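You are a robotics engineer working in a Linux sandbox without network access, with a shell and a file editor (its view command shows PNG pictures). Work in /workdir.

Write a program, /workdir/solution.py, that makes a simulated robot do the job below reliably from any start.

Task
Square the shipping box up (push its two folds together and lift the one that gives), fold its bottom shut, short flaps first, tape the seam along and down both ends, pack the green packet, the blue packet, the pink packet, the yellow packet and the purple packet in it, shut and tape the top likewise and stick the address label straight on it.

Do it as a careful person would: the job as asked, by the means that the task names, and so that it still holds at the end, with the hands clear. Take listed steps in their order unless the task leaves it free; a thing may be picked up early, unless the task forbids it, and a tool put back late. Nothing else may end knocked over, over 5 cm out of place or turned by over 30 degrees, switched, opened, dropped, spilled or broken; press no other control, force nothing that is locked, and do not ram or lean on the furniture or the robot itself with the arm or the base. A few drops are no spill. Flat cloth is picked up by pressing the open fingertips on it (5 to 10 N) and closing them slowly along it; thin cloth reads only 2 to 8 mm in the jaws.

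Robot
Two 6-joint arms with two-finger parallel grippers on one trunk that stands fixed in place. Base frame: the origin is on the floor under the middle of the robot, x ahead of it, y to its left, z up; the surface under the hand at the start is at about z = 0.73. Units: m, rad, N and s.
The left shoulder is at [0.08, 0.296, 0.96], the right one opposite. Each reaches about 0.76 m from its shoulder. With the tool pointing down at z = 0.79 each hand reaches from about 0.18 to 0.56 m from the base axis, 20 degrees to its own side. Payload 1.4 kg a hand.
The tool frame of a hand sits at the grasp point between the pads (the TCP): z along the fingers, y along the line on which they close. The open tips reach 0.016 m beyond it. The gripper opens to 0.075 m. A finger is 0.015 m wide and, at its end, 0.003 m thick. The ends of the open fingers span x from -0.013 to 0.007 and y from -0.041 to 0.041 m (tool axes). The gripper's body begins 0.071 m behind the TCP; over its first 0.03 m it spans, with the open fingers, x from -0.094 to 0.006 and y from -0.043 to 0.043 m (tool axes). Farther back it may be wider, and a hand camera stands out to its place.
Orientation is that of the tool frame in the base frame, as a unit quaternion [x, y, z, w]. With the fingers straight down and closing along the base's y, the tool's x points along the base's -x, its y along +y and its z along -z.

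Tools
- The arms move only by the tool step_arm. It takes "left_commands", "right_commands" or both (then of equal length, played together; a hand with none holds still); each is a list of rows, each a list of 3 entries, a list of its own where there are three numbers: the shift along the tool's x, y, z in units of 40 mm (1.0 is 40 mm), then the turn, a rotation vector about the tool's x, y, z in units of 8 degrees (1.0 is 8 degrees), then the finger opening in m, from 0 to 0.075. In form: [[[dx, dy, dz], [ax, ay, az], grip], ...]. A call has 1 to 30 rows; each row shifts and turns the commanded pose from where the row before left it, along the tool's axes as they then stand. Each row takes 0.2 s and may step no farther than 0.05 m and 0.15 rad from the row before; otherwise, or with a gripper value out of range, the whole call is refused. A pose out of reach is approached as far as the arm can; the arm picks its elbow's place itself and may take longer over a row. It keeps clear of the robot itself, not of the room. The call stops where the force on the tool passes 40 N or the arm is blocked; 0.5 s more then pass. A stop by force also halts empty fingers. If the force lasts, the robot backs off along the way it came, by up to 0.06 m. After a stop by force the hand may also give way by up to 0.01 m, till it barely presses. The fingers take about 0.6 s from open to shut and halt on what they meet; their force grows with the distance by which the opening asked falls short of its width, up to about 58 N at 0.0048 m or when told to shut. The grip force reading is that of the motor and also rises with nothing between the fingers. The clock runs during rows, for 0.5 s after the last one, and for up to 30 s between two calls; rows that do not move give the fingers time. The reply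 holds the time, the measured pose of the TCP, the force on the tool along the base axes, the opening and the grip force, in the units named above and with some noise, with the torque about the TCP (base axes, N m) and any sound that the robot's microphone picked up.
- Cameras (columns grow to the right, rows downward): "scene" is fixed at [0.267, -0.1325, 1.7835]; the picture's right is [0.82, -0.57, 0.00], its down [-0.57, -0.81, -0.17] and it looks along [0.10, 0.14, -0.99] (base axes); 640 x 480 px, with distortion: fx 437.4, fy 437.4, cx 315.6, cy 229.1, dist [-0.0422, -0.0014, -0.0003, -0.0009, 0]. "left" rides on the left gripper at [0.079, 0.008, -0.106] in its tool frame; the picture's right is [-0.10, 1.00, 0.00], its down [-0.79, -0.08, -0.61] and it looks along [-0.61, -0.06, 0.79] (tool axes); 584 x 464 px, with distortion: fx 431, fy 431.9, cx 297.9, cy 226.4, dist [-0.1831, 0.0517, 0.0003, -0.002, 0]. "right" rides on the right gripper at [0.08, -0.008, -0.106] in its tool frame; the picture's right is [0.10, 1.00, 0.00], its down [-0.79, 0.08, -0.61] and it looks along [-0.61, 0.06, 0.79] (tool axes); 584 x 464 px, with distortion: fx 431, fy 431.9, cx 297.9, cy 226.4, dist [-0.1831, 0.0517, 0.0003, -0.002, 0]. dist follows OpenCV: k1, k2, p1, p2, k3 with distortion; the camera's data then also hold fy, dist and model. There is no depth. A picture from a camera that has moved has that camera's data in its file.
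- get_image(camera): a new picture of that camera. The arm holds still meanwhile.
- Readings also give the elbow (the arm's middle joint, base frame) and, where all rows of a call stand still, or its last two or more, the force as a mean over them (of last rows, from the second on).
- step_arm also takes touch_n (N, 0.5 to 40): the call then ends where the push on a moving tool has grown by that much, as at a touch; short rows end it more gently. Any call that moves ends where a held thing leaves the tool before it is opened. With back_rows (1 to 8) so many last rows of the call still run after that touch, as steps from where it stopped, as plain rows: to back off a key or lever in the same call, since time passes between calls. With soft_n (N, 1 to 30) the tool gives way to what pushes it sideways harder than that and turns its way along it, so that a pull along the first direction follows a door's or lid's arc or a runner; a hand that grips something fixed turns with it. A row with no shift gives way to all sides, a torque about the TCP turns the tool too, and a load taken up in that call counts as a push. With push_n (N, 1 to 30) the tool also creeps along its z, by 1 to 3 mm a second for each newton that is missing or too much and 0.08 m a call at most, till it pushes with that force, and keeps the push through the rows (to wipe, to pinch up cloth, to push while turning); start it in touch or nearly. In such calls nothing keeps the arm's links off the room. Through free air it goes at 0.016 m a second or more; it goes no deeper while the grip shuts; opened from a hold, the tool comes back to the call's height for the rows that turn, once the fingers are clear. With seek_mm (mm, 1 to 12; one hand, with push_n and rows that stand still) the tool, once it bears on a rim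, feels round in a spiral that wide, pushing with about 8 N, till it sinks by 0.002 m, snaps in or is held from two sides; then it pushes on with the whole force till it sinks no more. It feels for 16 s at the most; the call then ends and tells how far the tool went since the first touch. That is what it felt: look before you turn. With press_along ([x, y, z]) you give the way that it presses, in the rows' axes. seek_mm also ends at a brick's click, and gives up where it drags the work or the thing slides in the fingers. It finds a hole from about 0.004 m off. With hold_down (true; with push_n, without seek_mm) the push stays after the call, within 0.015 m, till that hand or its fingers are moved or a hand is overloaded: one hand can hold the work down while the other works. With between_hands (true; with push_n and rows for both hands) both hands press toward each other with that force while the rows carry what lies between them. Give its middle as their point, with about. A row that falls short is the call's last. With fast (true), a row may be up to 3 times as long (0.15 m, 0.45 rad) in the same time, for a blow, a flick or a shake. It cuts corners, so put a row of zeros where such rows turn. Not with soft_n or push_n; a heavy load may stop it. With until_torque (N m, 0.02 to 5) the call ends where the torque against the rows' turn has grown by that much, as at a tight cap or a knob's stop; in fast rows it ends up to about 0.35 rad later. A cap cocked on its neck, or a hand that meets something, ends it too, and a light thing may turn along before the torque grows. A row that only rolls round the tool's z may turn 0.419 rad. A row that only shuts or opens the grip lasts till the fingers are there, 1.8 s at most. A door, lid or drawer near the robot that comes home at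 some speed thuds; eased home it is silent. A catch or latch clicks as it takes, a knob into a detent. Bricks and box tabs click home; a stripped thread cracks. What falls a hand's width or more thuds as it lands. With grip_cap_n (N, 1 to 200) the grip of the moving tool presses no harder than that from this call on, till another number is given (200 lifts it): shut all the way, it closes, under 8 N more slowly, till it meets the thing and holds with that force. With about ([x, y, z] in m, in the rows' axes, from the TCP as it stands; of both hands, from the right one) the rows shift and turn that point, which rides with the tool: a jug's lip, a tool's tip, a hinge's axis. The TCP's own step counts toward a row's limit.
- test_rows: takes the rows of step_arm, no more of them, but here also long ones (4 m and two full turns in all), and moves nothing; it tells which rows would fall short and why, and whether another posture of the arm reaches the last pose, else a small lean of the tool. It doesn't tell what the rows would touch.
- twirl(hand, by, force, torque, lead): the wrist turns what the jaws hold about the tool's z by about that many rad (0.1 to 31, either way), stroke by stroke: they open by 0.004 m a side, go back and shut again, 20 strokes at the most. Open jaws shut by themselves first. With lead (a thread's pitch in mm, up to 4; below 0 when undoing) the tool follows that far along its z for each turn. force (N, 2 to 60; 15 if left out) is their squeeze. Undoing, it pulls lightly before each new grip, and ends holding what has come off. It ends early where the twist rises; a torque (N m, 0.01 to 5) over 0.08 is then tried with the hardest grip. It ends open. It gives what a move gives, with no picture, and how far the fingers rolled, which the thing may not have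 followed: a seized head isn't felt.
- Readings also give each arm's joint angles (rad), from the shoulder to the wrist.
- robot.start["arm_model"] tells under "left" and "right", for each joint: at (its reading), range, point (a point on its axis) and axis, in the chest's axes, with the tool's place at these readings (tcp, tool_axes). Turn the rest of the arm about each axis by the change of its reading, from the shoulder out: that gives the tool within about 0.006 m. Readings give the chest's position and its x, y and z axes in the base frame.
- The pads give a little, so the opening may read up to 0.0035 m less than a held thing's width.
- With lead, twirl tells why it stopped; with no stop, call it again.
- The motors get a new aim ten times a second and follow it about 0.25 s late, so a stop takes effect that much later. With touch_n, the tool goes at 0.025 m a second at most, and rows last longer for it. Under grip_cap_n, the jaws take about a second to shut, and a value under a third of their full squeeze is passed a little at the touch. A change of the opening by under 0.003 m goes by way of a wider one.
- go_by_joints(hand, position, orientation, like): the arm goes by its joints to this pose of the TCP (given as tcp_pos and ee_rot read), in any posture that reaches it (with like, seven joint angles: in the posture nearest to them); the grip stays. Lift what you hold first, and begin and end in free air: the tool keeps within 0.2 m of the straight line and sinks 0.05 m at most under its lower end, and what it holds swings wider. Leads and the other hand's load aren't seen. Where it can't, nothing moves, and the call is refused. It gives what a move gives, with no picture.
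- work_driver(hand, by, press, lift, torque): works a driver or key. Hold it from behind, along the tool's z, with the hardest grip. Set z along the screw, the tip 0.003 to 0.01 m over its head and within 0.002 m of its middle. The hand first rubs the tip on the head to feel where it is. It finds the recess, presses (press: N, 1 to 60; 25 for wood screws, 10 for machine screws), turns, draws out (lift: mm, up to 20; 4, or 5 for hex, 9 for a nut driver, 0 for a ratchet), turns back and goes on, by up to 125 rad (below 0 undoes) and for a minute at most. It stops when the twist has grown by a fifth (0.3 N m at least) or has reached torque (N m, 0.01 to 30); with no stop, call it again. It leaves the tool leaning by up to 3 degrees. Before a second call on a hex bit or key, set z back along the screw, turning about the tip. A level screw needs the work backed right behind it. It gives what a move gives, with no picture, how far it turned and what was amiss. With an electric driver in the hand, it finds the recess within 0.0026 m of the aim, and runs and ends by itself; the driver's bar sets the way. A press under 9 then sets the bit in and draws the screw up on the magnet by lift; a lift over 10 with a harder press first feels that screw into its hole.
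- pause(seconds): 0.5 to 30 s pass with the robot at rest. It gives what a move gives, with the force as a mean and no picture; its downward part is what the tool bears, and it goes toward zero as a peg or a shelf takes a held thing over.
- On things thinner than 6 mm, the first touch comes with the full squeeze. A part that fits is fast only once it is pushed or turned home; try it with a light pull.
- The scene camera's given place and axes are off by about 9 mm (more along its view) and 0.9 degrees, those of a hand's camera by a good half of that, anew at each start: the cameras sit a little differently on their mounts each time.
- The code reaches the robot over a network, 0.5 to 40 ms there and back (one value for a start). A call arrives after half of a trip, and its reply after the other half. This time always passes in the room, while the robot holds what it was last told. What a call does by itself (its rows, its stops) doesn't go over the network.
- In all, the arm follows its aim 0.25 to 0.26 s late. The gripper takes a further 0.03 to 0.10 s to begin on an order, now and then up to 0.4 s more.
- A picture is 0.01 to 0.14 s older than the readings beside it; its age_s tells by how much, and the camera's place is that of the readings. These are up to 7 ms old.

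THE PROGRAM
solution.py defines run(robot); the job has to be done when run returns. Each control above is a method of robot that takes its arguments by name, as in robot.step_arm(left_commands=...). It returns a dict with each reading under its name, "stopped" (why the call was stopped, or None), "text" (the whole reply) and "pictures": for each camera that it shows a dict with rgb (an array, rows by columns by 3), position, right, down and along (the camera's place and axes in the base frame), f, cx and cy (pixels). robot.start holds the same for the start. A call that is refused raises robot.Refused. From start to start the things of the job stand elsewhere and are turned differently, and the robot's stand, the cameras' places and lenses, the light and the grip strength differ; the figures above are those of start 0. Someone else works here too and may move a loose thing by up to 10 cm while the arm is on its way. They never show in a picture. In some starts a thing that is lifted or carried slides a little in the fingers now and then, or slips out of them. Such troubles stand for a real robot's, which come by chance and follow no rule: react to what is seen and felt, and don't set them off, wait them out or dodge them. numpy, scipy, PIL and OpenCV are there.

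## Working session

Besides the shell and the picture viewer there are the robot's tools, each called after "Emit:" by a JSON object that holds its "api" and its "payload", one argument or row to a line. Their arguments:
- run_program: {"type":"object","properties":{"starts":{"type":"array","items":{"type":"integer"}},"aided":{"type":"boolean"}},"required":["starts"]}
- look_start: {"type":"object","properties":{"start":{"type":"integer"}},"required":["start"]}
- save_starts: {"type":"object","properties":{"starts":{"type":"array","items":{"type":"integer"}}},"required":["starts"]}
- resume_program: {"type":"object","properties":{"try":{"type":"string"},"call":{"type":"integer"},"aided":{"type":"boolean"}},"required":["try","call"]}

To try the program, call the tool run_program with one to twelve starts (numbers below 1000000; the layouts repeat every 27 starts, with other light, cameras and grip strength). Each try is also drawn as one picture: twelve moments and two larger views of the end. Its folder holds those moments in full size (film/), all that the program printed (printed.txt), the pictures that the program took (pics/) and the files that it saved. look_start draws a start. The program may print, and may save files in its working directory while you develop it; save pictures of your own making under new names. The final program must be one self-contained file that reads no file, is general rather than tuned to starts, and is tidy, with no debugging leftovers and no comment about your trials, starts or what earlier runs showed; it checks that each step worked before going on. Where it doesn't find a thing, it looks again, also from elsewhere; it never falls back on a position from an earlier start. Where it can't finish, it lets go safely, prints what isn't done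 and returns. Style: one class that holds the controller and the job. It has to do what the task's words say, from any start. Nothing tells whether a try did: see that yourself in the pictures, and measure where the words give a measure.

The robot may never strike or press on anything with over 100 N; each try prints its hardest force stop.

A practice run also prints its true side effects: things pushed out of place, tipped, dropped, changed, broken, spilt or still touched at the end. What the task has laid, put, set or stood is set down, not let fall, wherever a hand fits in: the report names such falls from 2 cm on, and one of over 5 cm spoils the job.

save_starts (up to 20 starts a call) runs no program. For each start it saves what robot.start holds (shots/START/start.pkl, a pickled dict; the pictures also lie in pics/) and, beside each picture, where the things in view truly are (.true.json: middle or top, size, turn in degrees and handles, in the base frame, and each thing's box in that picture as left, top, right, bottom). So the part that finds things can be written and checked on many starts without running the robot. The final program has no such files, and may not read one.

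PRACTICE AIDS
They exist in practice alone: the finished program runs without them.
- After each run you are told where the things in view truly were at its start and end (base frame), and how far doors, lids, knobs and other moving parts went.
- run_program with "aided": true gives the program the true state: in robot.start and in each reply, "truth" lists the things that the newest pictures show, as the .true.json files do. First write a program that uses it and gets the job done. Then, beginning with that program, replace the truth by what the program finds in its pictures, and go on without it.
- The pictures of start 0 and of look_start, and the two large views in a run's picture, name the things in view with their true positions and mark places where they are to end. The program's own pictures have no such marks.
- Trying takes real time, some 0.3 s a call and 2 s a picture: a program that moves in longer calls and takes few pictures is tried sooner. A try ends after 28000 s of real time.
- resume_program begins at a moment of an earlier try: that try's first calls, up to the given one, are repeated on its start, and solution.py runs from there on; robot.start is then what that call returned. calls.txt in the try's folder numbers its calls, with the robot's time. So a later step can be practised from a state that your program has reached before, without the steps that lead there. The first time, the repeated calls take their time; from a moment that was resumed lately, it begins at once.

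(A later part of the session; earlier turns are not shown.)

```bash
cd /workdir && cat src/00_head.py src/20_move.py src/80_job.py
```

```text
"""Square up, tape, pack, close and label a shipping box with two soft six-joint arms."""
from collections import Counter, namedtuple
from contextlib import contextmanager, suppress
from functools import lru_cache, partial

import cv2
import numpy as np
from scipy.spatial.distance import cdist
from scipy.spatial.transform import Rotation

HANDS = ("left", "right")
SIDE = {"left": 1.0, "right": -1.0}
OTHER = {"left": "right", "right": "left"}
JOINTS = [0, 1, 3, 4, 5, 6]
X, Y, Z = np.eye(3)
CORNERS = np.array([(u, v, w) for u in (-1, 1) for v in (-1, 1) for w in (-1, 1)], float)
OPEN = 0.075
TABLE = 0.73
ARM_ROOT, SHOULDER = np.array([0.06, 0.3, 0.0]), 0.02  # the left arm's upright axis from the chest; the shoulder from it
LINKS = np.array([[0.0, 0.0, 0.264], [-0.06, 0.0, 0.245], [0.0, 0.0, 0.074]])  # of an arm that points straight up
WRIST_TO_TCP = np.array([0.044, 0.0, 0.1662])
FINGER = np.array([(0.012, -0.0045, 0.02), (0.012, 0.0105, 0.02), (-0.02, -0.0045, 0.02), (0.012, 0.0245, -0.06),
                   (-0.07, -0.0045, -0.07), (0.012, -0.0045, -0.07), (-0.07, 0.0525, -0.07)])  # a hull round a shut finger
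STIFFNESS = np.array([80.0, 80.0, 80.0, 10.0, 10.0, 10.0])  # N m per rad
MOST_STRAIN = 0.465  # rad by which the aim may be turned beyond the hand
MOST_LAG = (0.05, 0.004)  # how far the aim may stay beyond the hand before the arm counts as blocked, and how much more per N
FRICTION = np.array([0.005, 0.012, 0.0125, 0.009, 0.008, 0.007])  # rad by which a joint trails its aim

# Postures (joint readings, the same for both arms): out of the way, and a tour that shows every joint's offset.
PARK = np.array([-0.45, -0.5, 1.9, 1.1, 1.57, 0.0])
TOUR = np.array([[0.0, -0.5, 1.9, 1.2, 1.5, -1.7], [0.7, -0.1, 2.4, 0.1, 2.2, -1.7], [0.9, 0.7, 1.2, 1.1, 2.3, -1.8],
                 [0.7, 0.7, 1.1, 0.9, 1.4, -1.3], [-0.1, 0.7, 1.4, 1.2, 0.8, -0.1], [0.4, 0.0, 2.3, 0.0, 0.8, 1.8],
                 [-0.1, 0.5, 1.4, 1.4, 0.8, 1.8], [0.9, 0.5, 1.1, 1.3, 1.8, 1.6], [0.3, 0.0, 1.7, 1.3, 1.5, 0.3]])

# A waypoint: the TCP, the tool's axes, the opening (None keeps it) and the force (and torque) to push with.
Way = namedtuple("Way", "place rot opening push", defaults=(None, (0.0, 0.0, 0.0)))

# The outcome of a search: how roomy the best route is, the route, its joint readings and its parameters.
Choice = namedtuple("Choice", "score route path values")

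# The outcome of a look: whether the thing was recognised, how well, what share of it is in sight, and its pose.
Sighting = namedtuple("Sighting", "sure merit seen pose")

# The box. Its axes run along the seam, from the front wall to the back wall, and from the bottom to the top.
# Walls are in the order left, right, front, back; flaps[0] are the bottom's angles (0 open, 90 shut), flaps[1] the top's.
Box = namedtuple("Box", "centre rot skew flaps")
LENGTH, WIDTH, CARD, FLAP = 0.24, 0.17, 0.0035, 0.086
END = LENGTH / 2 + CARD
SHORT, LONG = (0, 1), (2, 3)
HALF_HEIGHT = np.array([0.047, 0.047, 0.0505, 0.0505])
REACH = (0.066, 0.066, 0.07, 0.07)  # how far from its crease a flap is pushed
SPRUNG = 50  # the angle to which long flaps spring back
OVERFOLD = 146  # the angle at which the short flaps are held, so that they spring back to shut
SPREAD = 0.055  # the opening with which one hand holds both long flaps
CREASE = ([0, 16, 60, 100, 150], [0, 1.9, 2.1, 1.7, 1.1])  # a flap's angle, and its moment in N m per m of crease
SQUEEZE = 7.0  # with which both hands hold the box to roll it
ROLLING, LIFTS = np.r_[0, 0, np.linspace(0, 1, 7), 1, 1], np.r_[0, 0, [0.03] * 7, 0, 0]  # the stages of a roll
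FLOOR = TABLE + 2 * CARD

PACKETS = {"green": (0.08, 0.05, 0.032), "blue": (0.082, 0.052, 0.03), "pink": (0.068, 0.044, 0.024),
           "yellow": (0.075, 0.046, 0.028), "purple": (0.074, 0.05, 0.024)}
# The short flaps stay shut only if they are bent far down inside, so the packets lie in two layers across the box's middle.
# A slot is a place along the seam, across it and above the floor, and a turn from the seam.
SLOTS = {"green": (0.0, 0.008, 0.0, 0), "blue": (0.0, -0.055, 0.0, 0), "pink": (0.0, 0.002, 0.0, 0),
         "yellow": (0.0, 0.041, 0.032, 90), "purple": (0.0, -0.041, 0.03, 90)}
# The hand can't set packets down at the long walls, so it pushes them there by opening its fingers beside them.
# The fingertips' steps are given as a place across the seam, a height and an opening.
SHOVES = {"green": ((-0.03, 0.05, 0.0), (-0.03, 0.017, 0.0), (-0.015, 0.017, 0.03), (-0.008, 0.017, OPEN), (-0.008, 0.05, 0.06)),
          "blue": ((0.004, 0.05, 0.0), (0.004, 0.017, 0.0), (0.002, 0.017, 0.03), (0.0, 0.017, 0.06), (0.0, 0.05, 0.05))}
NAMES = {name: name + " packet" for name in PACKETS} | {"box": "box", "gun": "tape gun", "label": "label"}
PACKING = (0.355, 0.09, 74)  # the box's place and the heading of its seam with which both hands best reach into it
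ENTRY = (0, 0.14, 0.27, 0.39, 0.5, 0.64, 0.78, 0.89, 1)  # the stages of the way down into the box
BITE = 0.014  # how far below a packet's top the fingertips go

LABEL = np.array([0.114, 0.076])
PINCH = 0.015  # how much of the label's end the fingers take

# The tape gun lying on its side: x to its nose, z up, from the middle of its outline.
ROLLER, ROLLER_RADIUS = np.array([0.139, -0.051, 0.0]), 0.012
ROLL, ROLL_RADIUS = np.array([0.035, 0.008, 0.0]), 0.054
HANDLE = np.array([-0.055, -0.0175, -0.019])  # where the fingertips go
RIM, RIM_RADIUS = np.array([0.0345, 0.01, 0.024]), 0.056  # the upper edge of the roll
FOOT = np.linspace([-0.0265, -0.027, -0.024], [-0.0265, -0.019, -0.024], 5)  # the front edge of the handle's foot
LEANS = {False: (15, 45), True: (-15, 30)}  # with which the hand clears the roll, in a forward grasp and a backward one
BACKWARD_LEAN = 8.0
TAILS = (0.055, 0.047)  # how far the bottom's tape and the top's go down the end walls
WALL_PRESS, TOP_PRESS = 4.7, 6.0  # enough to stick the tape, too little to twist the gun in the jaws
HOLD_PRESS = 13.5  # with which the right hand holds the box meanwhile
LAST_TILT, CUT_TILT = -52.0, -28.0  # on the far wall the blade stands clear at the first and bites at the second
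GUN_MASS, GUN_BALANCE, GUN_HEIGHT = 0.47, np.array([-0.01, -0.005, 0.0]), 0.029

# The palest colours that count fully, as the logarithms of red and of blue over green, against the table's grey.
HUES = {"green": (-0.24, -0.19), "blue": (-0.15, 0.13), "pink": (0.16, 0.057), "yellow": (0.05, -0.36), "purple": (0.06, 0.11),
        "box": (0.11, -0.19), "gun": (0.5, -0.075)}
CELL = 0.003  # of a plan: a picture as it falls on a level plane, rows along x and columns along y
PLAN_X, PLAN_Y = np.arange(0.05, 0.95, CELL), np.arange(-0.45, 0.85, CELL)

# Solid things are blocks: a centre, axes and half sizes. A loose thing has them in its own frame, whose origin
# is so high, and is known by the outline of its coloured parts.
UPRIGHT = np.eye(3)
FIXED = [(np.array([0.5, 0.0, TABLE - 0.5]), UPRIGHT, np.array([2.0, 2.0, 0.5])),
         (np.array([0.055, 0.0, 0.85]), UPRIGHT, np.array([0.115, 0.41, 0.04])),
         (np.array([-0.02, 0.0, 1.3]), UPRIGHT, np.array([0.04, 0.04, 0.45])),
         *((ARM_ROOT * [1, side, 1] + Z * 0.94, UPRIGHT, np.array([0.042, 0.042, 0.06])) for side in (1, -1))]
HEIGHTS = {name: TABLE + size[2] / 2 for name, size in PACKETS.items()} | {"gun": TABLE + GUN_HEIGHT, "label": TABLE + 0.075}
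SOLIDS = {name: [(np.zeros(3), UPRIGHT, np.array(size) / 2)] for name, size in PACKETS.items()} | {
    "label": [((0.026, 0.0, -0.0375), UPRIGHT, (0.059, 0.06, 0.0375)), ((-0.028, 0.0, -0.013), UPRIGHT, (0.029, 0.038, 0.015))],
    "gun": [((-0.093, -0.017, 0.0), UPRIGHT, (0.062, 0.012, 0.016)), (ROLL, UPRIGHT, (ROLL_RADIUS, ROLL_RADIUS, GUN_HEIGHT)),
            ((0.115, -0.03, 0.0), UPRIGHT, (0.038, 0.033, GUN_HEIGHT))]}
OUTLINES = SOLIDS | {
    "label": [(np.zeros(3), UPRIGHT, (*LABEL / 2, 0.0003))],
    "gun": [((-0.09, -0.0175, 0.0), UPRIGHT, (0.063, 0.009, 0.015))] + [
        (ROLL + Z * (GUN_HEIGHT - 0.002), Rotation.from_euler("z", yaw, degrees=True).as_matrix(), (0.0365, 0.0065, 0.001))
        for yaw in range(0, 180, 20)]}
BERTH = 0.016  # the room that moving parts want around them
TRIES = 7  # of each step of the job


class Setback(Exception):
    """A step can't be done as things stand."""


class Halted(Setback):
    """The robot has ended a move early without touching anything."""


def unit(v):
    v = np.asarray(v, float)
    return v / np.sqrt(v @ v)


def turn(vector):
    """Rotation matrix of a rotation vector."""
    return cv2.Rodrigues(np.asarray(vector, float))[0]


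def spun(axis, angles):
    """Rotation matrices about the x, y or z axis (0, 1, 2)."""
    out, i, k = np.zeros(np.shape(angles) + (3, 3)), (axis + 1) % 3, (axis + 2) % 3
    cos, sin = np.cos(angles), np.sin(angles)
    out[..., axis, axis], out[..., i, i], out[..., k, k], out[..., k, i], out[..., i, k] = 1, cos, cos, sin, -sin
    return out


def about(axis, degrees):
    return turn(unit(axis) * np.radians(degrees))


def turn_of(matrix):
    """Rotation vector of a rotation matrix."""
    return Rotation.from_matrix(matrix).as_rotvec()


def axes(z, y):
    """Tool axes with the fingers along z, closing as nearly as possible along y."""
    z = unit(z)
    y = unit(y - z * np.dot(y, z))
    return np.array([cross(y, z), y, z]).T


def leaning(forward, leftward, spin=0.0):
    """Tool axes with the fingers down, leaning toward +x and +y and spun about the vertical by so many degrees."""
    return axes([np.tan(np.radians(forward)), np.tan(np.radians(leftward)), -1], about(Z, spin) @ Y)


def heading(v):
    return np.degrees(np.arctan2(v[1], v[0]))


def touch(point, rot, opening=None, push=(0.0, 0.0, 0.0)):
    """The waypoint that brings the fingertips to a point."""
    return Way(point - rot[:, 2] * 0.015, rot, opening, np.array(push, float))


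def skew(v):
    out = np.zeros(v.shape[:-1] + (3, 3))
    out[..., 2, 1], out[..., 0, 2], out[..., 1, 0] = v[..., 0], v[..., 1], v[..., 2]
    return out - np.swapaxes(out, -1, -2)


def cross(a, b):
    return a[..., [1, 2, 0]] * b[..., [2, 0, 1]] - a[..., [2, 0, 1]] * b[..., [1, 2, 0]]


def stack(blocks):
    return tuple(np.array(part) for part in zip(*blocks))


def placed(blocks, centre, rot):
    """Blocks that are given in a thing's own frame, in the base frame."""
    return [(centre + rot @ middle, rot @ own, np.array(half)) for middle, own, half in blocks]


    # ---------------------------------------------------------------- motion

    def wrench_map(self, hand, q):
        """Joint torques per force and torque at the TCP, and the wrench that bears the hand's load."""
        tcp, rot, points, spins = self.forward(hand, q + self.offset[hand])
        mass, centre = self.load[hand] or (0.0, np.zeros(3))
        weight = 9.81 * mass * Z
        return np.hstack([cross(spins, tcp - points), spins]), np.r_[weight, cross(rot @ centre, weight)]

    def effort(self, hand, arm=np.zeros(3)):
        """The force with which the hand pushes, so far from the TCP, from how far its joints trail their aim."""
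        q = self.joints(hand)
        jac, load = self.wrench_map(hand, q)
        torque = STIFFNESS * (self.aim[hand] - q - 0.7 * self.lead[hand]) - jac @ load
        trust = 1 / (STIFFNESS * FRICTION)
        return np.linalg.lstsq((jac[:, :3] + jac[:, 3:] @ skew(arm)) * trust[:, None], torque * trust, rcond=None)[0]

    def bear_down(self, hand, way, force):
        """The waypoint with the fingertips pressing down with a force, or with as much of it as the arm can keep up."""
        jac = self.wrench_map(hand, self.inverse(hand, *way[:2]))[0][:, :3]
        push = -Z * min(force, 0.08 / np.linalg.norm(jac.T @ (jac[:, 2] / STIFFNESS)))
        return way._replace(push=np.r_[push, cross(way.rot[:, 2] * 0.015, push)])

    def strain(self, hand, push):
        """How far the joints' aim has to lie beyond their goal, for their friction, the load and a push."""
        jac, load = self.wrench_map(hand, self.goal[hand])
        strain = self.lead[hand] + jac @ (push + load) / STIFFNESS
        return strain * min(1.0, MOST_STRAIN / (np.linalg.norm(jac[:, 3:].T @ strain) + 1e-9))

    def row(self, hand, q, opening, push):
        """The next row of commands for a hand, toward joint readings."""
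        self.lead[hand] = np.clip(self.lead[hand] + 4 * (q - self.goal[hand]), -FRICTION, FRICTION)
        self.goal[hand], self.grip[hand], self.push[hand] = q, opening, push
        place, rot = self.forward(hand, self.aim[hand])[:2]
        aim = np.clip(q + self.strain(hand, push), self.low + 0.02, self.high - 0.02)
        while True:
            new_place, new_rot = self.forward(hand, aim)[:2]
            shift, twist = rot.T @ (new_place - place), turn_of(rot.T @ new_rot)
            if np.linalg.norm(shift) < 0.049 and np.linalg.norm(twist) < 0.148:
                break
            aim = aim + 0.15 * (self.aim[hand] - aim)
        self.aim[hand] = aim
        return [(shift / 0.04).tolist(), (np.degrees(twist) / 8).tolist(), float(opening)]

    def seems_blocked(self, hand, share=1.0):
        """Whether the robot would take an arm that rests with a share of its push for blocked: far off its aim, with little force."""
        q, strain = self.goal[hand], self.strain(hand, self.push[hand] * share)
        force = np.linalg.lstsq(self.wrench_map(hand, q)[0], STIFFNESS * strain, rcond=None)[0][:3]
        return np.linalg.norm(self.forward(hand, q + strain)[0] - self.target(hand)[0]) > MOST_LAG[0] + MOST_LAG[1] * np.linalg.norm(force)

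    def settling_row(self, hand):
        """A last row that keeps an arm from seeming blocked: the motors take a load over from the friction, or a push is eased."""
        if self.seems_blocked(hand) and self.load[hand]:
            jac, load = self.wrench_map(hand, self.goal[hand])
            self.lead[hand] = 0.8 * FRICTION * np.sign(jac @ load)
        share = next((share for share in np.linspace(1, 0.5, 11) if not self.seems_blocked(hand, share)), 0.5)
        return self.row(hand, self.goal[hand], self.grip[hand], self.push[hand] * share)

    def send(self, tracks, **options):
        """Play tracks (hand -> a row each of joints, opening and push)."""
        count = max(len(track) for track in tracks.values())
        for first in range(0, count, 29):
            rows = {hand: [self.row(hand, *track[min(i, len(track) - 1)]) for i in range(first, min(count, first + 29))]
                    for hand, track in tracks.items()}
            if any(self.seems_blocked(hand) for hand in tracks):
                rows = {hand: rows[hand] + [self.settling_row(hand)] for hand in tracks}
            self.state = self.robot.step_arm(**{hand + "_commands": rows[hand] for hand in tracks}, **options)
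            self.sounds += (self.state.get("heard") or "").replace(",", " ").split()
            self.heed_stop(tracks)

    def heed_stop(self, moved):
        """A stop takes the strain off both arms. An arm that only sags under its load may be taken for blocked; it goes on."""
        stop = self.state["stopped"]
        if not stop and "out of reach" not in self.state["text"]:
            return
        near = stop and "blocked" in stop and all(np.linalg.norm(self.pose(hand)[0] - self.target(hand)[0]) < 0.045 for hand in moved)
        sagging = near and all(self.load[hand] and not self.push[hand].any() for hand in moved)
        for hand in HANDS if stop else moved:
            jac, load = self.wrench_map(hand, self.joints(hand))
            self.goal[hand], self.aim[hand] = self.joints(hand), self.joints(hand) + jac @ load / STIFFNESS
            self.lead[hand], self.push[hand] = np.zeros(6), np.zeros(6)
            self.adrift.add(hand)
        if not sagging:
            raise Setback(stop) if stop and not near else Halted(stop or "a pose is out of reach")
        self.resync()

    def resync(self):
        """After a stop the robot's aim is known only roughly. Set it anew, and take up the hold on the flaps again."""
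        for hand in sorted(self.adrift):
            place, rot = self.forward(hand, self.aim[hand])[:2]
            back = np.array(self.state["chest axes"]).T @ self.base[0].T
            place = self.state["chest position"] + back @ (place - self.base[1])
            with suppress(self.robot.Refused):
                self.state = self.robot.go_by_joints(hand=hand, position=place.tolist(),
                                                     orientation=Rotation.from_matrix(back @ rot).as_quat().tolist(),
                                                     like=self.state[hand + "_joint angles"])
                if not self.state["stopped"]:
                    self.adrift.discard(hand)
        if self.hold_down and not self.push["right"].any():
            self.move(0.06, right=self.hold_down)

    @staticmethod
    def rows_between(a, b, speed):
        """How many rows it takes from one pose to another."""
        return max(np.linalg.norm(b[0] - a[0]) / min(0.042, speed * 0.2),
                   np.linalg.norm(turn_of(a[1].T @ b[1])) / min(0.13, speed * 0.8 + 0.03))

    def swing(self, speed=0.2, **paths):
        """Go through joint readings, or lists of them, on straight lines in joint space."""
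        self.resync()
        tracks = {}
        for hand, path in paths.items():
            here, rows = self.goal[hand], []
            for there in np.reshape(path, (-1, 6)):
                shares = np.linspace(0, 1, 13)
                poses = [self.forward(hand, here + (there - here) * share) for share in shares]
                clock = np.cumsum([0] + [self.rows_between(a, b, speed) + 1e-6 for a, b in zip(poses, poses[1:])])
                rows += [here + (there - here) * np.interp(t, clock, shares) for t in np.linspace(0, clock[-1], int(clock[-1]) + 2)[1:]]
                rows.append(there)
                here = there
            tracks[hand] = [(q, self.grip[hand], np.zeros(6)) for q in rows[:-1]]
        self.send(tracks)

    def move(self, speed=0.1, wait=0, options=None, **routes):
        """Move one hand or both on straight lines through a waypoint or a list of them."""
        routes = {hand: route if isinstance(route, list) else [route] for hand, route in routes.items()}
        here = {hand: Way(*self.target(hand), self.grip[hand], self.push[hand]) for hand in routes}
        tracks = {hand: [] for hand in routes}
        for k in range(max(len(route) for route in routes.values())):
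            there, count = {}, 1
            for hand, route in routes.items():
                way = Way(*route[min(k, len(route) - 1)])
                there[hand] = way._replace(opening=here[hand].opening if way.opening is None else way.opening,
                                           push=np.r_[way.push, np.zeros(3)][:6])
                count = max(count, self.rows_between(here[hand], way, speed),
                            np.linalg.norm((there[hand].push - here[hand].push)[:3]) / (1 + 10 * speed))
            for hand in routes:
                a, b = here[hand], there[hand]
                twist = turn_of(a.rot.T @ b.rot)
                tracks[hand] += [(self.posture(hand, a.place + (b.place - a.place) * share, a.rot @ turn(twist * share)),
                                  b.opening, a.push + (b.push - a.push) * share)
                                 for share in np.linspace(0, 1, int(np.ceil(count)) + 1)[1:]]
            here = there
        self.send({hand: track + track[-1:] * wait for hand, track in tracks.items()}, **(options or {}))

    def fingers(self, wait=3, options=None, **openings):
        self.send({hand: [(self.goal[hand], opening, self.push[hand])] * wait for hand, opening in openings.items()},
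                  **(options or {}))

    def move_both(self, speed, steps):
        self.move(speed, **{hand: [step[hand] for step in steps] for hand in HANDS})

    def back_off(self, hand):
        """Let a hand stop pushing and draw back a little: along its fingers, if it can, and upward."""
        place, rot = self.target(hand)
        shifts = [shift for shift in (Z * 0.015 - rot[:, 2] * 0.022, Z * 0.02)
                  if self.slack(hand, self.inverse(hand, place + shift, rot)) > 0.03]
        self.move(0.07, **{hand: [Way(place + shift, rot) for shift in [0 * Z] + shifts[:1]]})

    def free_hands(self):
        return HANDS[:1] if self.hold_down else HANDS

    def tips(self, hand):
        place, rot = self.pose(hand)
        return place + rot[:, 2] * 0.015

    def let_go(self, hand):
        """Note that a hand carries nothing any more."""
        self.holding[hand], self.load[hand], self.cargo[hand] = None, None, np.zeros((0, 5))

    # ---------------------------------------------------------------- the job

    def recover(self, keep_hold=False):
        """Take the strain off the arms, draw them back and clear them. The right hand may keep its hold on the flaps."""
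        if not keep_hold or self.hold_down and np.linalg.norm(self.pose("right")[0] - self.hold_down.place) > 0.03:
            self.hold_down = None
        with suppress(Setback):
            self.send({hand: [(self.joints(hand), 0.0 if self.holding[hand] else np.clip(self.state[hand + "_finger_gap"] + 0.008, 0.02, OPEN),
                               np.zeros(6))] * 5 for hand in self.free_hands()}, grip_cap_n=200)
        for hand, name in self.holding.items():
            if name in self.things and self.state[hand + "_finger_gap"] < 0.01:
                self.things[name] = np.r_[self.tips(hand)[:2], HEIGHTS[name]], self.things[name][1]
                self.lost.add(name)
                self.let_go(hand)
        for hand in self.free_hands():
            if np.abs(self.goal[hand] - PARK).max() > 0.1:
                with suppress(Setback):
                    self.back_off(hand)
        if self.springy and not self.hold_down:
            self.box, self.springy = self.with_flaps(LONG, SPRUNG), False
        self.clear_hands()

    def clear_hands(self):
        """Put down what the hands hold, and park them."""
        for hand in sorted(HANDS, key=lambda hand: self.holding[hand] is not None):
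            if self.holding[hand] == "gun":
                self.lay_gun(*self.things["gun"])
            elif self.holding[hand] in PACKETS:
                self.set_down(hand, self.way_back)
            self.park(hand)

    def attempt(self, title, step):
        """Carry out a step; after a setback, recover and try it again. Returns whether it worked."""
        for count in range(TRIES):
            try:
                if count:
                    self.recover(keep_hold=count != 4)
                step()
                return True
            except Exception as trouble:
                print("%s: %s" % (title, trouble))
        with suppress(Exception):
            self.recover()
        return False

    def work(self):
        steps = [("finding the things", self.get_bearings), ("squaring the box", self.stand_on_top),
                 ("sealing the bottom", self.seal), ("laying the tape gun down", self.clear_hands), ("turning the box over", self.turn_over),
                 *(("packing the " + NAMES[name], partial(self.pack, name)) for name in PACKETS),
                 ("sealing the top", self.seal), ("laying the tape gun down", self.clear_hands), ("sticking the label", self.label_box)]
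        while steps and self.attempt(*steps[0]):
            del steps[0]
        if self.gun_home and not self.attempt("putting the gun back", self.return_gun):
            steps.append(("putting the gun back", None))
        self.attempt("clearing the hands", self.park)
        print("Not done: " + ", ".join(title for title, _ in steps) if steps else "The box is packed, taped and labelled.")


def run(robot):
    BoxPacker(robot).work()
```

```bash
cd /workdir && cat src/25_room.py src/45_square.py
```

```text
    # ---------------------------------------------------------------- clearance

    @staticmethod
    @lru_cache(maxsize=None)
    def hand_shape(opening):
        """Balls on a gripper and its camera, in the tool frame: x, y, z, radius and the room that each wants at work."""
        points = []
        for z in (0.015, 0.005, -0.005, -0.02, -0.04, -0.055):
            back = np.interp(-z, [-0.015, 0, 0.02, 0.04, 0.055], [0.006, 0.019, 0.038, 0.06, 0.092])
            thick = np.interp(-z, [-0.015, 0, 0.02, 0.04, 0.055], [0.002, 0.005, 0.012, 0.022, 0.028])
            points += [(x, s * (opening / 2 + y), z) for x in np.linspace(0.005, -back, 2 + int(back / 0.025))
                       for s in (1, -1) for y in (0, thick)]
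        wide = max(0.047, opening / 2 + 0.028)
        points += [(x, y, z) for x in np.linspace(0.006, -0.094, 5) for y in np.linspace(-wide, wide, 5) for z in (-0.064, -0.09)]
        points += [(-0.095, y, -0.048) for y in np.linspace(-wide, wide, 5)]
        points += [(x, y, z) for x in (0.06, 0.08, 0.1) for y in (-0.025, 0, 0.025) for z in (-0.1, -0.122, -0.145)]
        balls = [(*point, 0.0) for point in points] + [(x, 0, -0.125, 0.01) for x in (0.0, 0.02, 0.04)]
        balls = np.array(balls + [(-0.045, 0, z, 0.032) for z in (-0.11, -0.13, -0.15, -0.17, -0.2)])
        return np.c_[balls, np.minimum(BERTH, 0.17 * (0.008 - balls[:, 2]))]

    def body(self, hand, q, opening=None, laden=True):
        """The balls of an arm, its gripper and its cargo in the base frame."""
        tcp, rot, points, spins = self.forward(hand, q + self.offset[hand])
        balls = np.vstack([self.hand_shape(round(self.grip[hand] if opening is None else opening, 3))] + [self.cargo[hand]] * laden)
        balls[:, :3] = tcp + balls[:, :3] @ rot.T
        shares, fore = np.linspace(0, 1, 7)[:, None], points[3] - points[2]
        knee = points[2] + 0.057 * fore - 0.231 * cross(spins[2], fore)
        links = np.vstack([points[1] + (points[2] - points[1]) * shares[3:], knee + (points[3] - knee) * shares, points[4],
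                           (3 * points[2] - knee) / 2, (points[2] + knee) / 2 + spins[2] * [[0.025], [-0.025]],
                           (points[2] + 2 * knee + points[3]) / 4 + spins[2] * [[0.028], [-0.028]]])
        motor = points[[4, 4, 3]] + SIDE[hand] * spins[4] * [[0.035], [0.07], [0.045]]
        return np.vstack([balls, np.c_[links, np.full((len(links), 2), [0.04, BERTH])], np.c_[motor, np.full((3, 2), [0.033, BERTH])]])

    def as_aimed(self, hand, way, opening):
        """The balls of an arm at a waypoint as the robot reckons them: by the aims of its motors."""
        q = self.inverse(hand, *way[:2])
        jac, load = self.wrench_map(hand, q)
        return self.body(hand, q + jac @ (way.push + load) / STIFFNESS - self.offset[hand], opening, False)

    def solids(self, box=None, but=()):
        """Everything solid; the box may be given in another state."""
        box, but = box or self.box, [*but, *self.holding.values()]
        found = self.fixed + [block for name, pose in self.things.items() if name not in but for block in placed(SOLIDS[name], *pose)]
        if "box" not in but and box:
            found += self.panels(box) + [block for name, (centre, rot) in self.packed.items() if name not in but
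                                         for block in placed(SOLIDS[name], box.centre + box.rot @ centre, box.rot @ rot)]
        return found

    def blocks(self, box=None, but=()):
        return stack(self.solids(box, but))

    @staticmethod
    def gaps(points, blocks):
        """Signed distance of each point from the nearest block."""
        centres, rots, halves = blocks
        normals = rots.transpose(2, 0, 1)
        beyond = np.abs(normals @ points.T - (normals * centres).sum(2, keepdims=True)) - halves.T[..., None]
        return (np.sqrt((np.maximum(beyond, 0) ** 2).sum(0)) + np.minimum(beyond.max(0), 0)).min(0)

    def room(self, balls, blocks, other=None, at_work=True):
        """The least share of its wanted room that any ball has from blocks, and from the other arm's balls."""
        want = balls[:, 4] if at_work else np.full(len(balls), BERTH)
        share = ((self.gaps(balls[:, :3], blocks) - balls[:, 3])[want > 0] / want[want > 0]).min()
        apart = np.inf if other is None else ((cdist(balls[:, :3], other[:, :3]) - other[:, 3]).min(1) - balls[:, 3]).min()
        return np.array([share, apart / (2 * BERTH)])

    def rate(self, hand, route, scenes, others=None, floor=-np.inf):
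        """How much room a route leaves, to things and to the joints' ends; the route and its joint readings."""
        path = self.inverse(hand, np.array([way.place for way in route]), np.array([way.rot for way in route]))
        score = min(1.5, self.slack(hand, path) / 0.12)
        for k in np.argsort(self.roominess[:len(route)]):
            if score <= floor:
                break
            self.roominess[k] = self.room(self.body(hand, path[k], route[k].opening), scenes[k], others and others[k]).min()
            score = min(score, self.roominess[k])
        return score, route, path

    def clearance(self, blocks, but):
        """The share of their wanted room that blocks on the table have from the things around them."""
        return self.gaps(self.edge_points(blocks, 0.025)[0], stack(self.solids(but=but)[1:])).min() / BERTH

    def box_room(self, states, but=()):
        """The share of its wanted room that the box has in the last of some states; on the way it may keep the room it has."""
        shares = [min(self.clearance(self.panels(box), ["box", *but]), (box.centre[0] - self.edge - 0.05) / BERTH) for box in states]
        return min(shares[-1], min(shares) + max(0.5, 1.1 - shares[0]))

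    def best_of(self, judge, low, high, first=None, tries=300, enough=1.0, cost=0.0):
        """Search between low and high for the values that a judge rates highest. It may give up on values below a floor.

        Each value may have a cost per unit by which it differs from the first guess.
        """
        low, high = np.array(low, float), np.array(high, float)
        first = (low + high) / 2 if first is None else np.clip(first, low, high)
        best = []
        for i in range(tries):
            if i == 0:
                guess = first
            elif i < tries / 4:
                guess = self.random.uniform(low, high)
            else:
                parent = best[self.random.integers(len(best) if i < 0.75 * tries else 1)].values
                guess = np.clip(parent + (high - low) * self.random.normal(0, 0.15 - 0.13 * i / tries, len(low)), low, high)
            price = np.sum(cost * np.abs(guess - first))
            floor = best[4].score + price if i > 4 else -np.inf
            if floor < enough:
                score, route, path = judge(floor, *guess)
                best = sorted(best + [Choice(min(score, enough) - price, route, path, guess)], key=lambda choice: -choice.score)[:5]
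            if best[0].score >= enough:
                break
        return best[0]

    def choose(self, hand, make, low, high, scenes=None, others=None, **search):
        """The roomiest route that make() builds from values between low and high."""
        scenes = scenes or [self.blocks()] * 20
        return self.best_of(lambda floor, *values: self.rate(hand, make(*values), scenes, others, floor), low, high, **search)

    def find_spot(self, room, plan, low, high, first):
        """Values for a place of the box that has room and suits the arms: the score, the values and the routes that plan() finds."""
        best, cost = (-np.inf, None, None), 0.5 / np.subtract(high, low)
        for count in range(10):
            wish = first + (self.random.uniform(low, high) - first) * min(1.0, count / 4)
            values = self.best_of(lambda floor, *values: (room(*values), None, None), low, high, wish, 80, cost=cost).values
            if room(*values) > best[0]:
                choices = plan(*values)
                score = min(room(*values), *(choice.score for choice in choices.values()))
                best = max(best, (score, values, choices), key=lambda found: found[0])
            if best[0] > 0.82 - 0.035 * count:
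                break
        return best

    @contextmanager
    def supposing(self, box, with_gun=False):
        """For planning: take the box to be in some state, and the gun to be in the left hand."""
        kept = self.box, self.gun_hold, dict(self.holding), dict(self.load), dict(self.cargo)
        self.box = box
        if with_gun and not self.holding["left"]:
            self.hold_gun(*self.gun_grasp(BACKWARD_LEAN, True))
        try:
            yield
        finally:
            self.box, self.gun_hold, self.holding, self.load, self.cargo = kept

    def find_way(self, hand, goal, openings, apart):
        """Joint readings that lead to a goal round whatever is in the way, keeping so much room from the other arm."""
        scene, other = self.blocks(), self.body(OTHER[hand], self.goal[OTHER[hand]])
        reach = np.array([1.0, 1.0, 0.9, 0.6, 0.5, 0.3])

        def room(q):
            return np.min([self.room(self.body(hand, q, gap), scene, other, False) for gap in openings], 0) / [2.0, apart]

        def nearby(q, spread):
            return np.clip(q + self.random.normal(0, spread, 6) / reach, self.low + 0.1, self.high - 0.1)

        def back_out(q):
            branch = [q]
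            while room(branch[-1]).min() < 1 and len(branch) < 12:
                branch.append(max([branch[-1]] + [nearby(branch[-1], 0.012) for _ in range(25)], key=lambda q: np.minimum(room(q), 1.1).sum()))
            return branch

        trees = [[back_out(q)] for q in (self.goal[hand], goal)]
        marks = np.array(trees[0][0] + trees[1][0])
        tight, wanted = np.array([room(q) for q in marks]) - 0.1, 1.0

        def free(a, b):
            count = int(np.linalg.norm((b - a) * reach) / 0.03) + 1
            for share in self.random.permutation(count) + 1:
                q = a + (b - a) * share / count
                if (room(q) < np.minimum(wanted, (tight + 3.3 * np.linalg.norm((marks - q) * reach, axis=1)[:, None]).min(0))).any():
                    return False
            return True

        def length(path):
            return np.linalg.norm(np.diff(path, axis=0) * reach, axis=1).sum()

        path = trees[0][0] + trees[1][0][::-1] if free(trees[0][0][-1], trees[1][0][-1]) else None
        for i in range(3000):
            if path:
                break
            grown, far, wanted = trees[i % 2], trees[1 - i % 2], np.interp(i, [200, 2400], [1.0, 0.5])
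            centre = grown[self.random.integers(len(grown))][-1] if i % 3 else (grown[0][-1] + far[0][-1]) / 2
            q = nearby(centre, self.random.uniform(0.03, 0.4))
            branch = min(grown, key=lambda branch: length([branch[-1], q]))
            if free(branch[-1], q):
                grown.append(branch + [q])
                meet = min(far, key=lambda branch: length([branch[-1], q]))
                if free(q, meet[-1]):
                    path = (grown[-1] + meet[::-1])[::1 if i % 2 == 0 else -1]
        if not path:
            raise Setback("no free way for the %s arm" % hand)
        for i in range(30 + 5 * len(path)):
            if len(path) == 2:
                break
            k = self.random.integers(1, len(path) - 1)
            between = path[k - 1] + (path[k + 1] - path[k - 1]) * self.random.uniform()
            moved = path[k] + (between - path[k]) * self.random.uniform(0.1, 0.7) * (self.random.uniform(size=6) < 0.6)
            if free(path[k - 1], path[k + 1]):
                del path[k]
            elif length([path[k - 1], moved, path[k + 1]]) < length(path[k - 1:k + 2]) and free(path[k - 1], moved) \
                    and free(moved, path[k + 1]):
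                path[k] = moved
        return path[1:]

    def travel(self, hand, goal, opening=None, speed=0.2):
        """Go to joint readings through free air. If the robot finds the way too near its other arm, take a wider one."""
        opening = self.grip[hand] if opening is None else opening
        if np.abs(goal - self.goal[hand]).max() < 1e-3 and opening == self.grip[hand]:
            return
        for apart in (1.8, 2.2, 2.8, 3.4):
            self.resync()
            path = self.find_way(hand, goal, {self.grip[hand], opening}, apart)
            self.grip[hand] = opening
            with suppress(Halted):
                return self.swing(speed, **{hand: path})
        raise Setback("the %s arm can't get there" % hand)

    def approach(self, name, **choices):
        """Bring one hand or both to the starts of their routes to a thing."""
        self.check(min(choice.score for choice in choices.values()) > 0, "there is no room to get at the " + NAMES[name])
        hand, choice = next(iter(choices.items()))
        other, path = self.body(OTHER[hand], self.goal[OTHER[hand]]), choice.path[:1 if len(choices) > 1 else None]
        if min(self.room(self.body(hand, q), stack(FIXED), other)[1] for q in path) < 2.5:
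            self.park(OTHER[hand])
        for hand, choice in choices.items():
            self.travel(hand, choice.path[0], choice.route[0].opening)
        self.aim_anew(name, hand, choices.values())

    def aim_anew(self, name, hand, choices):
        """See that a thing is still about where it was, and shift routes along with it."""
        before = self.pose_of(name)
        self.confirm(name, hand)
        centre, change = self.pose_of(name)[0], self.pose_of(name)[1] @ before[1].T
        for choice in choices:
            choice.route[:] = [way._replace(place=centre + change @ (way.place - before[0]), rot=change @ way.rot) for way in choice.route]

    @staticmethod
    def check(condition, trouble):
        if not condition:
            raise Setback(trouble)


    # ---------------------------------------------------------------- squaring

    @staticmethod
    def fold_frame(box):
        """The point on the table under the lying box's left fold, and axes that run ahead, to the left and up."""
        frame = about(Z, heading(box.rot[:, 0]) - 90)
        return np.r_[box.centre[:2], TABLE] + frame @ Y * (LENGTH + WIDTH * np.cos(np.radians(box.skew))) / 2, frame

    def on_folds(self, box, skew, tilt, force=0.0, out=0.0, lifts=(0.0045, 0.0045), down=0.0):
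        """Waypoints for shut fingertips that push the two folds together, with the box so skewed and its front wall so tilted.

        As it opens, the box is drawn toward the middle, where the right arm can follow it.
        """
        origin, frame = self.fold_frame(box)
        left = LENGTH * np.array([0, np.cos(np.radians(tilt)), np.sin(np.radians(tilt))])
        right = WIDTH * np.array([0, -np.cos(np.radians(skew - tilt)), np.sin(np.radians(skew - tilt))])
        drawn = np.clip(origin[1] - 0.3, 0, 0.115) * np.clip((skew - max(30, box.skew)) / 60, 0, 1)
        hinge, apart, opened = origin - frame @ Y * (LENGTH + drawn), unit(left - right), np.clip((skew - 20) / 100, 0, 1.1)
        return dict(left=touch(hinge + frame @ (left + apart * [1, 1, 0] * out + Z * lifts[0]),
                               frame @ leaning(10, -27 - 13 * opened, 15), 0.0, -frame @ apart * force - Z * down),
                    right=touch(hinge + frame @ (right - apart * out + Z * lifts[1]),
                                frame @ leaning(24 - 4 * opened, 29 + opened, -18), 0.0, frame @ apart * force - Z * down))

    def plan_square(self, box, but=()):
        """How well both arms can follow the folds of a lying box."""
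        ways, skew = partial(self.on_folds, box), box.skew * (box.skew > 20)
        steps = [ways(skew, 0, 0, 0.02 if skew else 0.012, (0.03, 0.03)), ways(skew, 0), ways(max(skew, 38), 14), ways(75, 19),
                 ways(135, 33), ways(88, 0.7, 0, 0.035)]
        scenes = [self.blocks(but=["box", *but])] * len(steps)
        return {hand: Choice(*self.rate(hand, [step[hand] for step in steps], scenes), None) for hand in HANDS}

    def lay_out(self):
        """Bring the flat box to where it can be squared, with the gun out of the way."""
        def states(x, y, yaw):
            return self.slid(x, y, yaw + 90 - heading(self.box.rot[:, 0]))

        def room(*values):
            way = states(*values)
            squared = self.lying_box(*way[-1].centre[:2], values[2], 90)
            return min(self.box_room(way, ["gun"]), self.box_room([squared], ["gun"]),
                       *(choice.score for choice in self.plan_square(way[-1], ["gun"]).values()))

        low, high = np.array([0.31, 0.13, -15]), np.array([0.44, 0.29, 15])
        for lenience in (0.25, 0.35, 0.45):
            here = (*self.box.centre[:2], heading(self.box.rot[:, 0]) - 90)
            values = self.best_of(lambda floor, *values: (room(*values), None, None), low, high, (0.385, 0.2, 0), 200,
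                                  cost=[0.3, 0.6, 0.3] / (high - low)).values
            stay = room(*here) > min(room(*values), 0.9) - lenience and np.all((low - 0.015 < here) & (here < high + 0.015))
            way = states(*(here if stay else values))
            self.stow_gun(max(self.fold_frame(box)[0][1] for box in way) + 0.08)
            if stay:
                return
            self.slide_flat(way)

    def slide_flat(self, states):
        """Press on the flat box with both hands and draw it over the table."""
        start, end = self.fold_frame(states[0]), self.fold_frame(states[-1])

        def route(x, y, *angles):
            draw = unit(end[0] - start[0] + (end[1] - start[1]) @ [x, y, 0] + 1e-9) * 2.2 - Z * 3.5
            return [touch(origin + frame @ [x, y, z], frame @ leaning(*angles), 0.0, push) for (origin, frame), z, push in (
                (start, 0.04, 0 * Z), (start, 0.018, 0 * Z), (start, 0.009, -3.5 * Z), (start, 0.009, draw), (end, 0.009, draw),
                (end, 0.009, -2 * Z), (end, 0.04, 0 * Z))]

        scenes, cost = [self.blocks(but=["box"])] * 7, np.array([2, 2, 0, 0, 0])
        choices = dict(left=self.choose("left", route, [-0.09, -0.1, 0, -20, -40], [0.0, -0.03, 40, 30, 40], scenes,
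                                        first=[-0.03, -0.04, 15, 0, 0], cost=cost),
                       right=self.choose("right", route, [-0.09, -0.37, 0, -20, -40], [0.0, -0.24, 40, 30, 40], scenes,
                                         first=[-0.03, -0.28, 15, 20, 0], cost=cost))
        self.approach("box", **choices)
        self.box, self.maybe = states[-1], []
        for part, speed in ((slice(1, 2), 0.08), (slice(2, 3), 0.02), (slice(3, None), 0.05)):
            self.move(speed, **{hand: choice.route[part] for hand, choice in choices.items()})
        self.take_stock()

    def span(self):
        return np.linalg.norm(self.tips("left") - self.tips("right"))

    def pop_open(self, ways, height):
        """Push the flat box's folds together and lift them till the walls give. The right fingertip goes so high on its fold."""
        self.move_both(0.02, [ways(0, 0, 0, 0.012, (0.002, 0.002), 2)])
        level = np.array([self.tips(hand)[2] for hand in HANDS]) - TABLE + [0.0, height]
        lifted = partial(ways, 0, 0, out=0.003, lifts=level + [0.03, 0.026])
        self.move_both(0.02, [ways(0, 0, 0, 0.012, level + 0.001), ways(0, 0, 1, 0.003, level), ways(0, 0, 5, 0.003, level)])
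        for speed, force in ((0.04, 7), (0.1, 12)):
            if self.span() > 0.395:
                self.move_both(speed, [lifted(force)])
        before = self.span()
        if before > 0.395:
            self.move_both(0.06, [lifted(27)] * 2 + [ways(27, 11, 22), ways(38, 14, 11)])
            if 0.33 < self.span() < before - 0.008:
                return True
            if self.span() > 0.33:
                self.move_both(0.06, [ways(0, 0, 5, 0.003, level + 0.01), ways(0, 0, 2, 0.003, level + 0.001), ways(0, 0, 0, 0.014, level + 0.003)])
        self.move_both(0.08, [ways(0, 0, 0, 0.014, (0.04, 0.04))])
        return False

    def open_box(self, height):
        """Open the box far beyond square and hold it there till the creases have set, so that it springs back to square."""
        self.approach("box", **self.plan_square(self.box))
        box, ways = self.box, partial(self.on_folds, self.box)
        self.maybe = [self.lying_box(*np.mean([way.place[:2] for way in ways(skew, 0).values()], 0), heading(box.rot[:, 0]) - 90, skew)
                      for skew in (2, 30, 50, 70, 110, 90)]
        if box.skew > 20:
            self.move_both(0.04, [ways(box.skew, 0, 0, 0.015), ways(box.skew, 0, 3), ways(box.skew + 5, 10, 4)])
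        elif not self.pop_open(ways, height):
            return
        self.move_both(0.09, [ways(*step) for step in ((55, 16, 6), (75, 19, 4), (95, 23, 3), (115, 28, 3), (135, 33, 4))
                              if step[0] > box.skew + 10])
        self.state = self.robot.pause(seconds=8)
        self.move_both(0.09, [ways(120, 26, 2), ways(108, 17, 1.5), ways(96, 6, 1), ways(90, 0.7, 0.3), ways(88, 0.7, 0, 0.035),
                              ways(88, 0.7, 0, 0.035, (0.025, 0.025))])
        self.box = self.maybe[-1]

    def square(self):
        """Square the box up; it ends lying on its front wall. From above alone, its skew can't be told from its place."""
        self.take_stock(closely=bool(self.maybe))
        for height in (0.006, 0.0075, 0.0045, 0.006):
            if self.box.skew > 82 or abs(self.box.rot[2, 2]) > 0.5:
                return
            if self.box.skew < 20:
                self.lay_out()
            self.open_box(height)
            self.take_stock(closely=True)
        self.check(self.box.skew > 82, "the box doesn't stay square")
```

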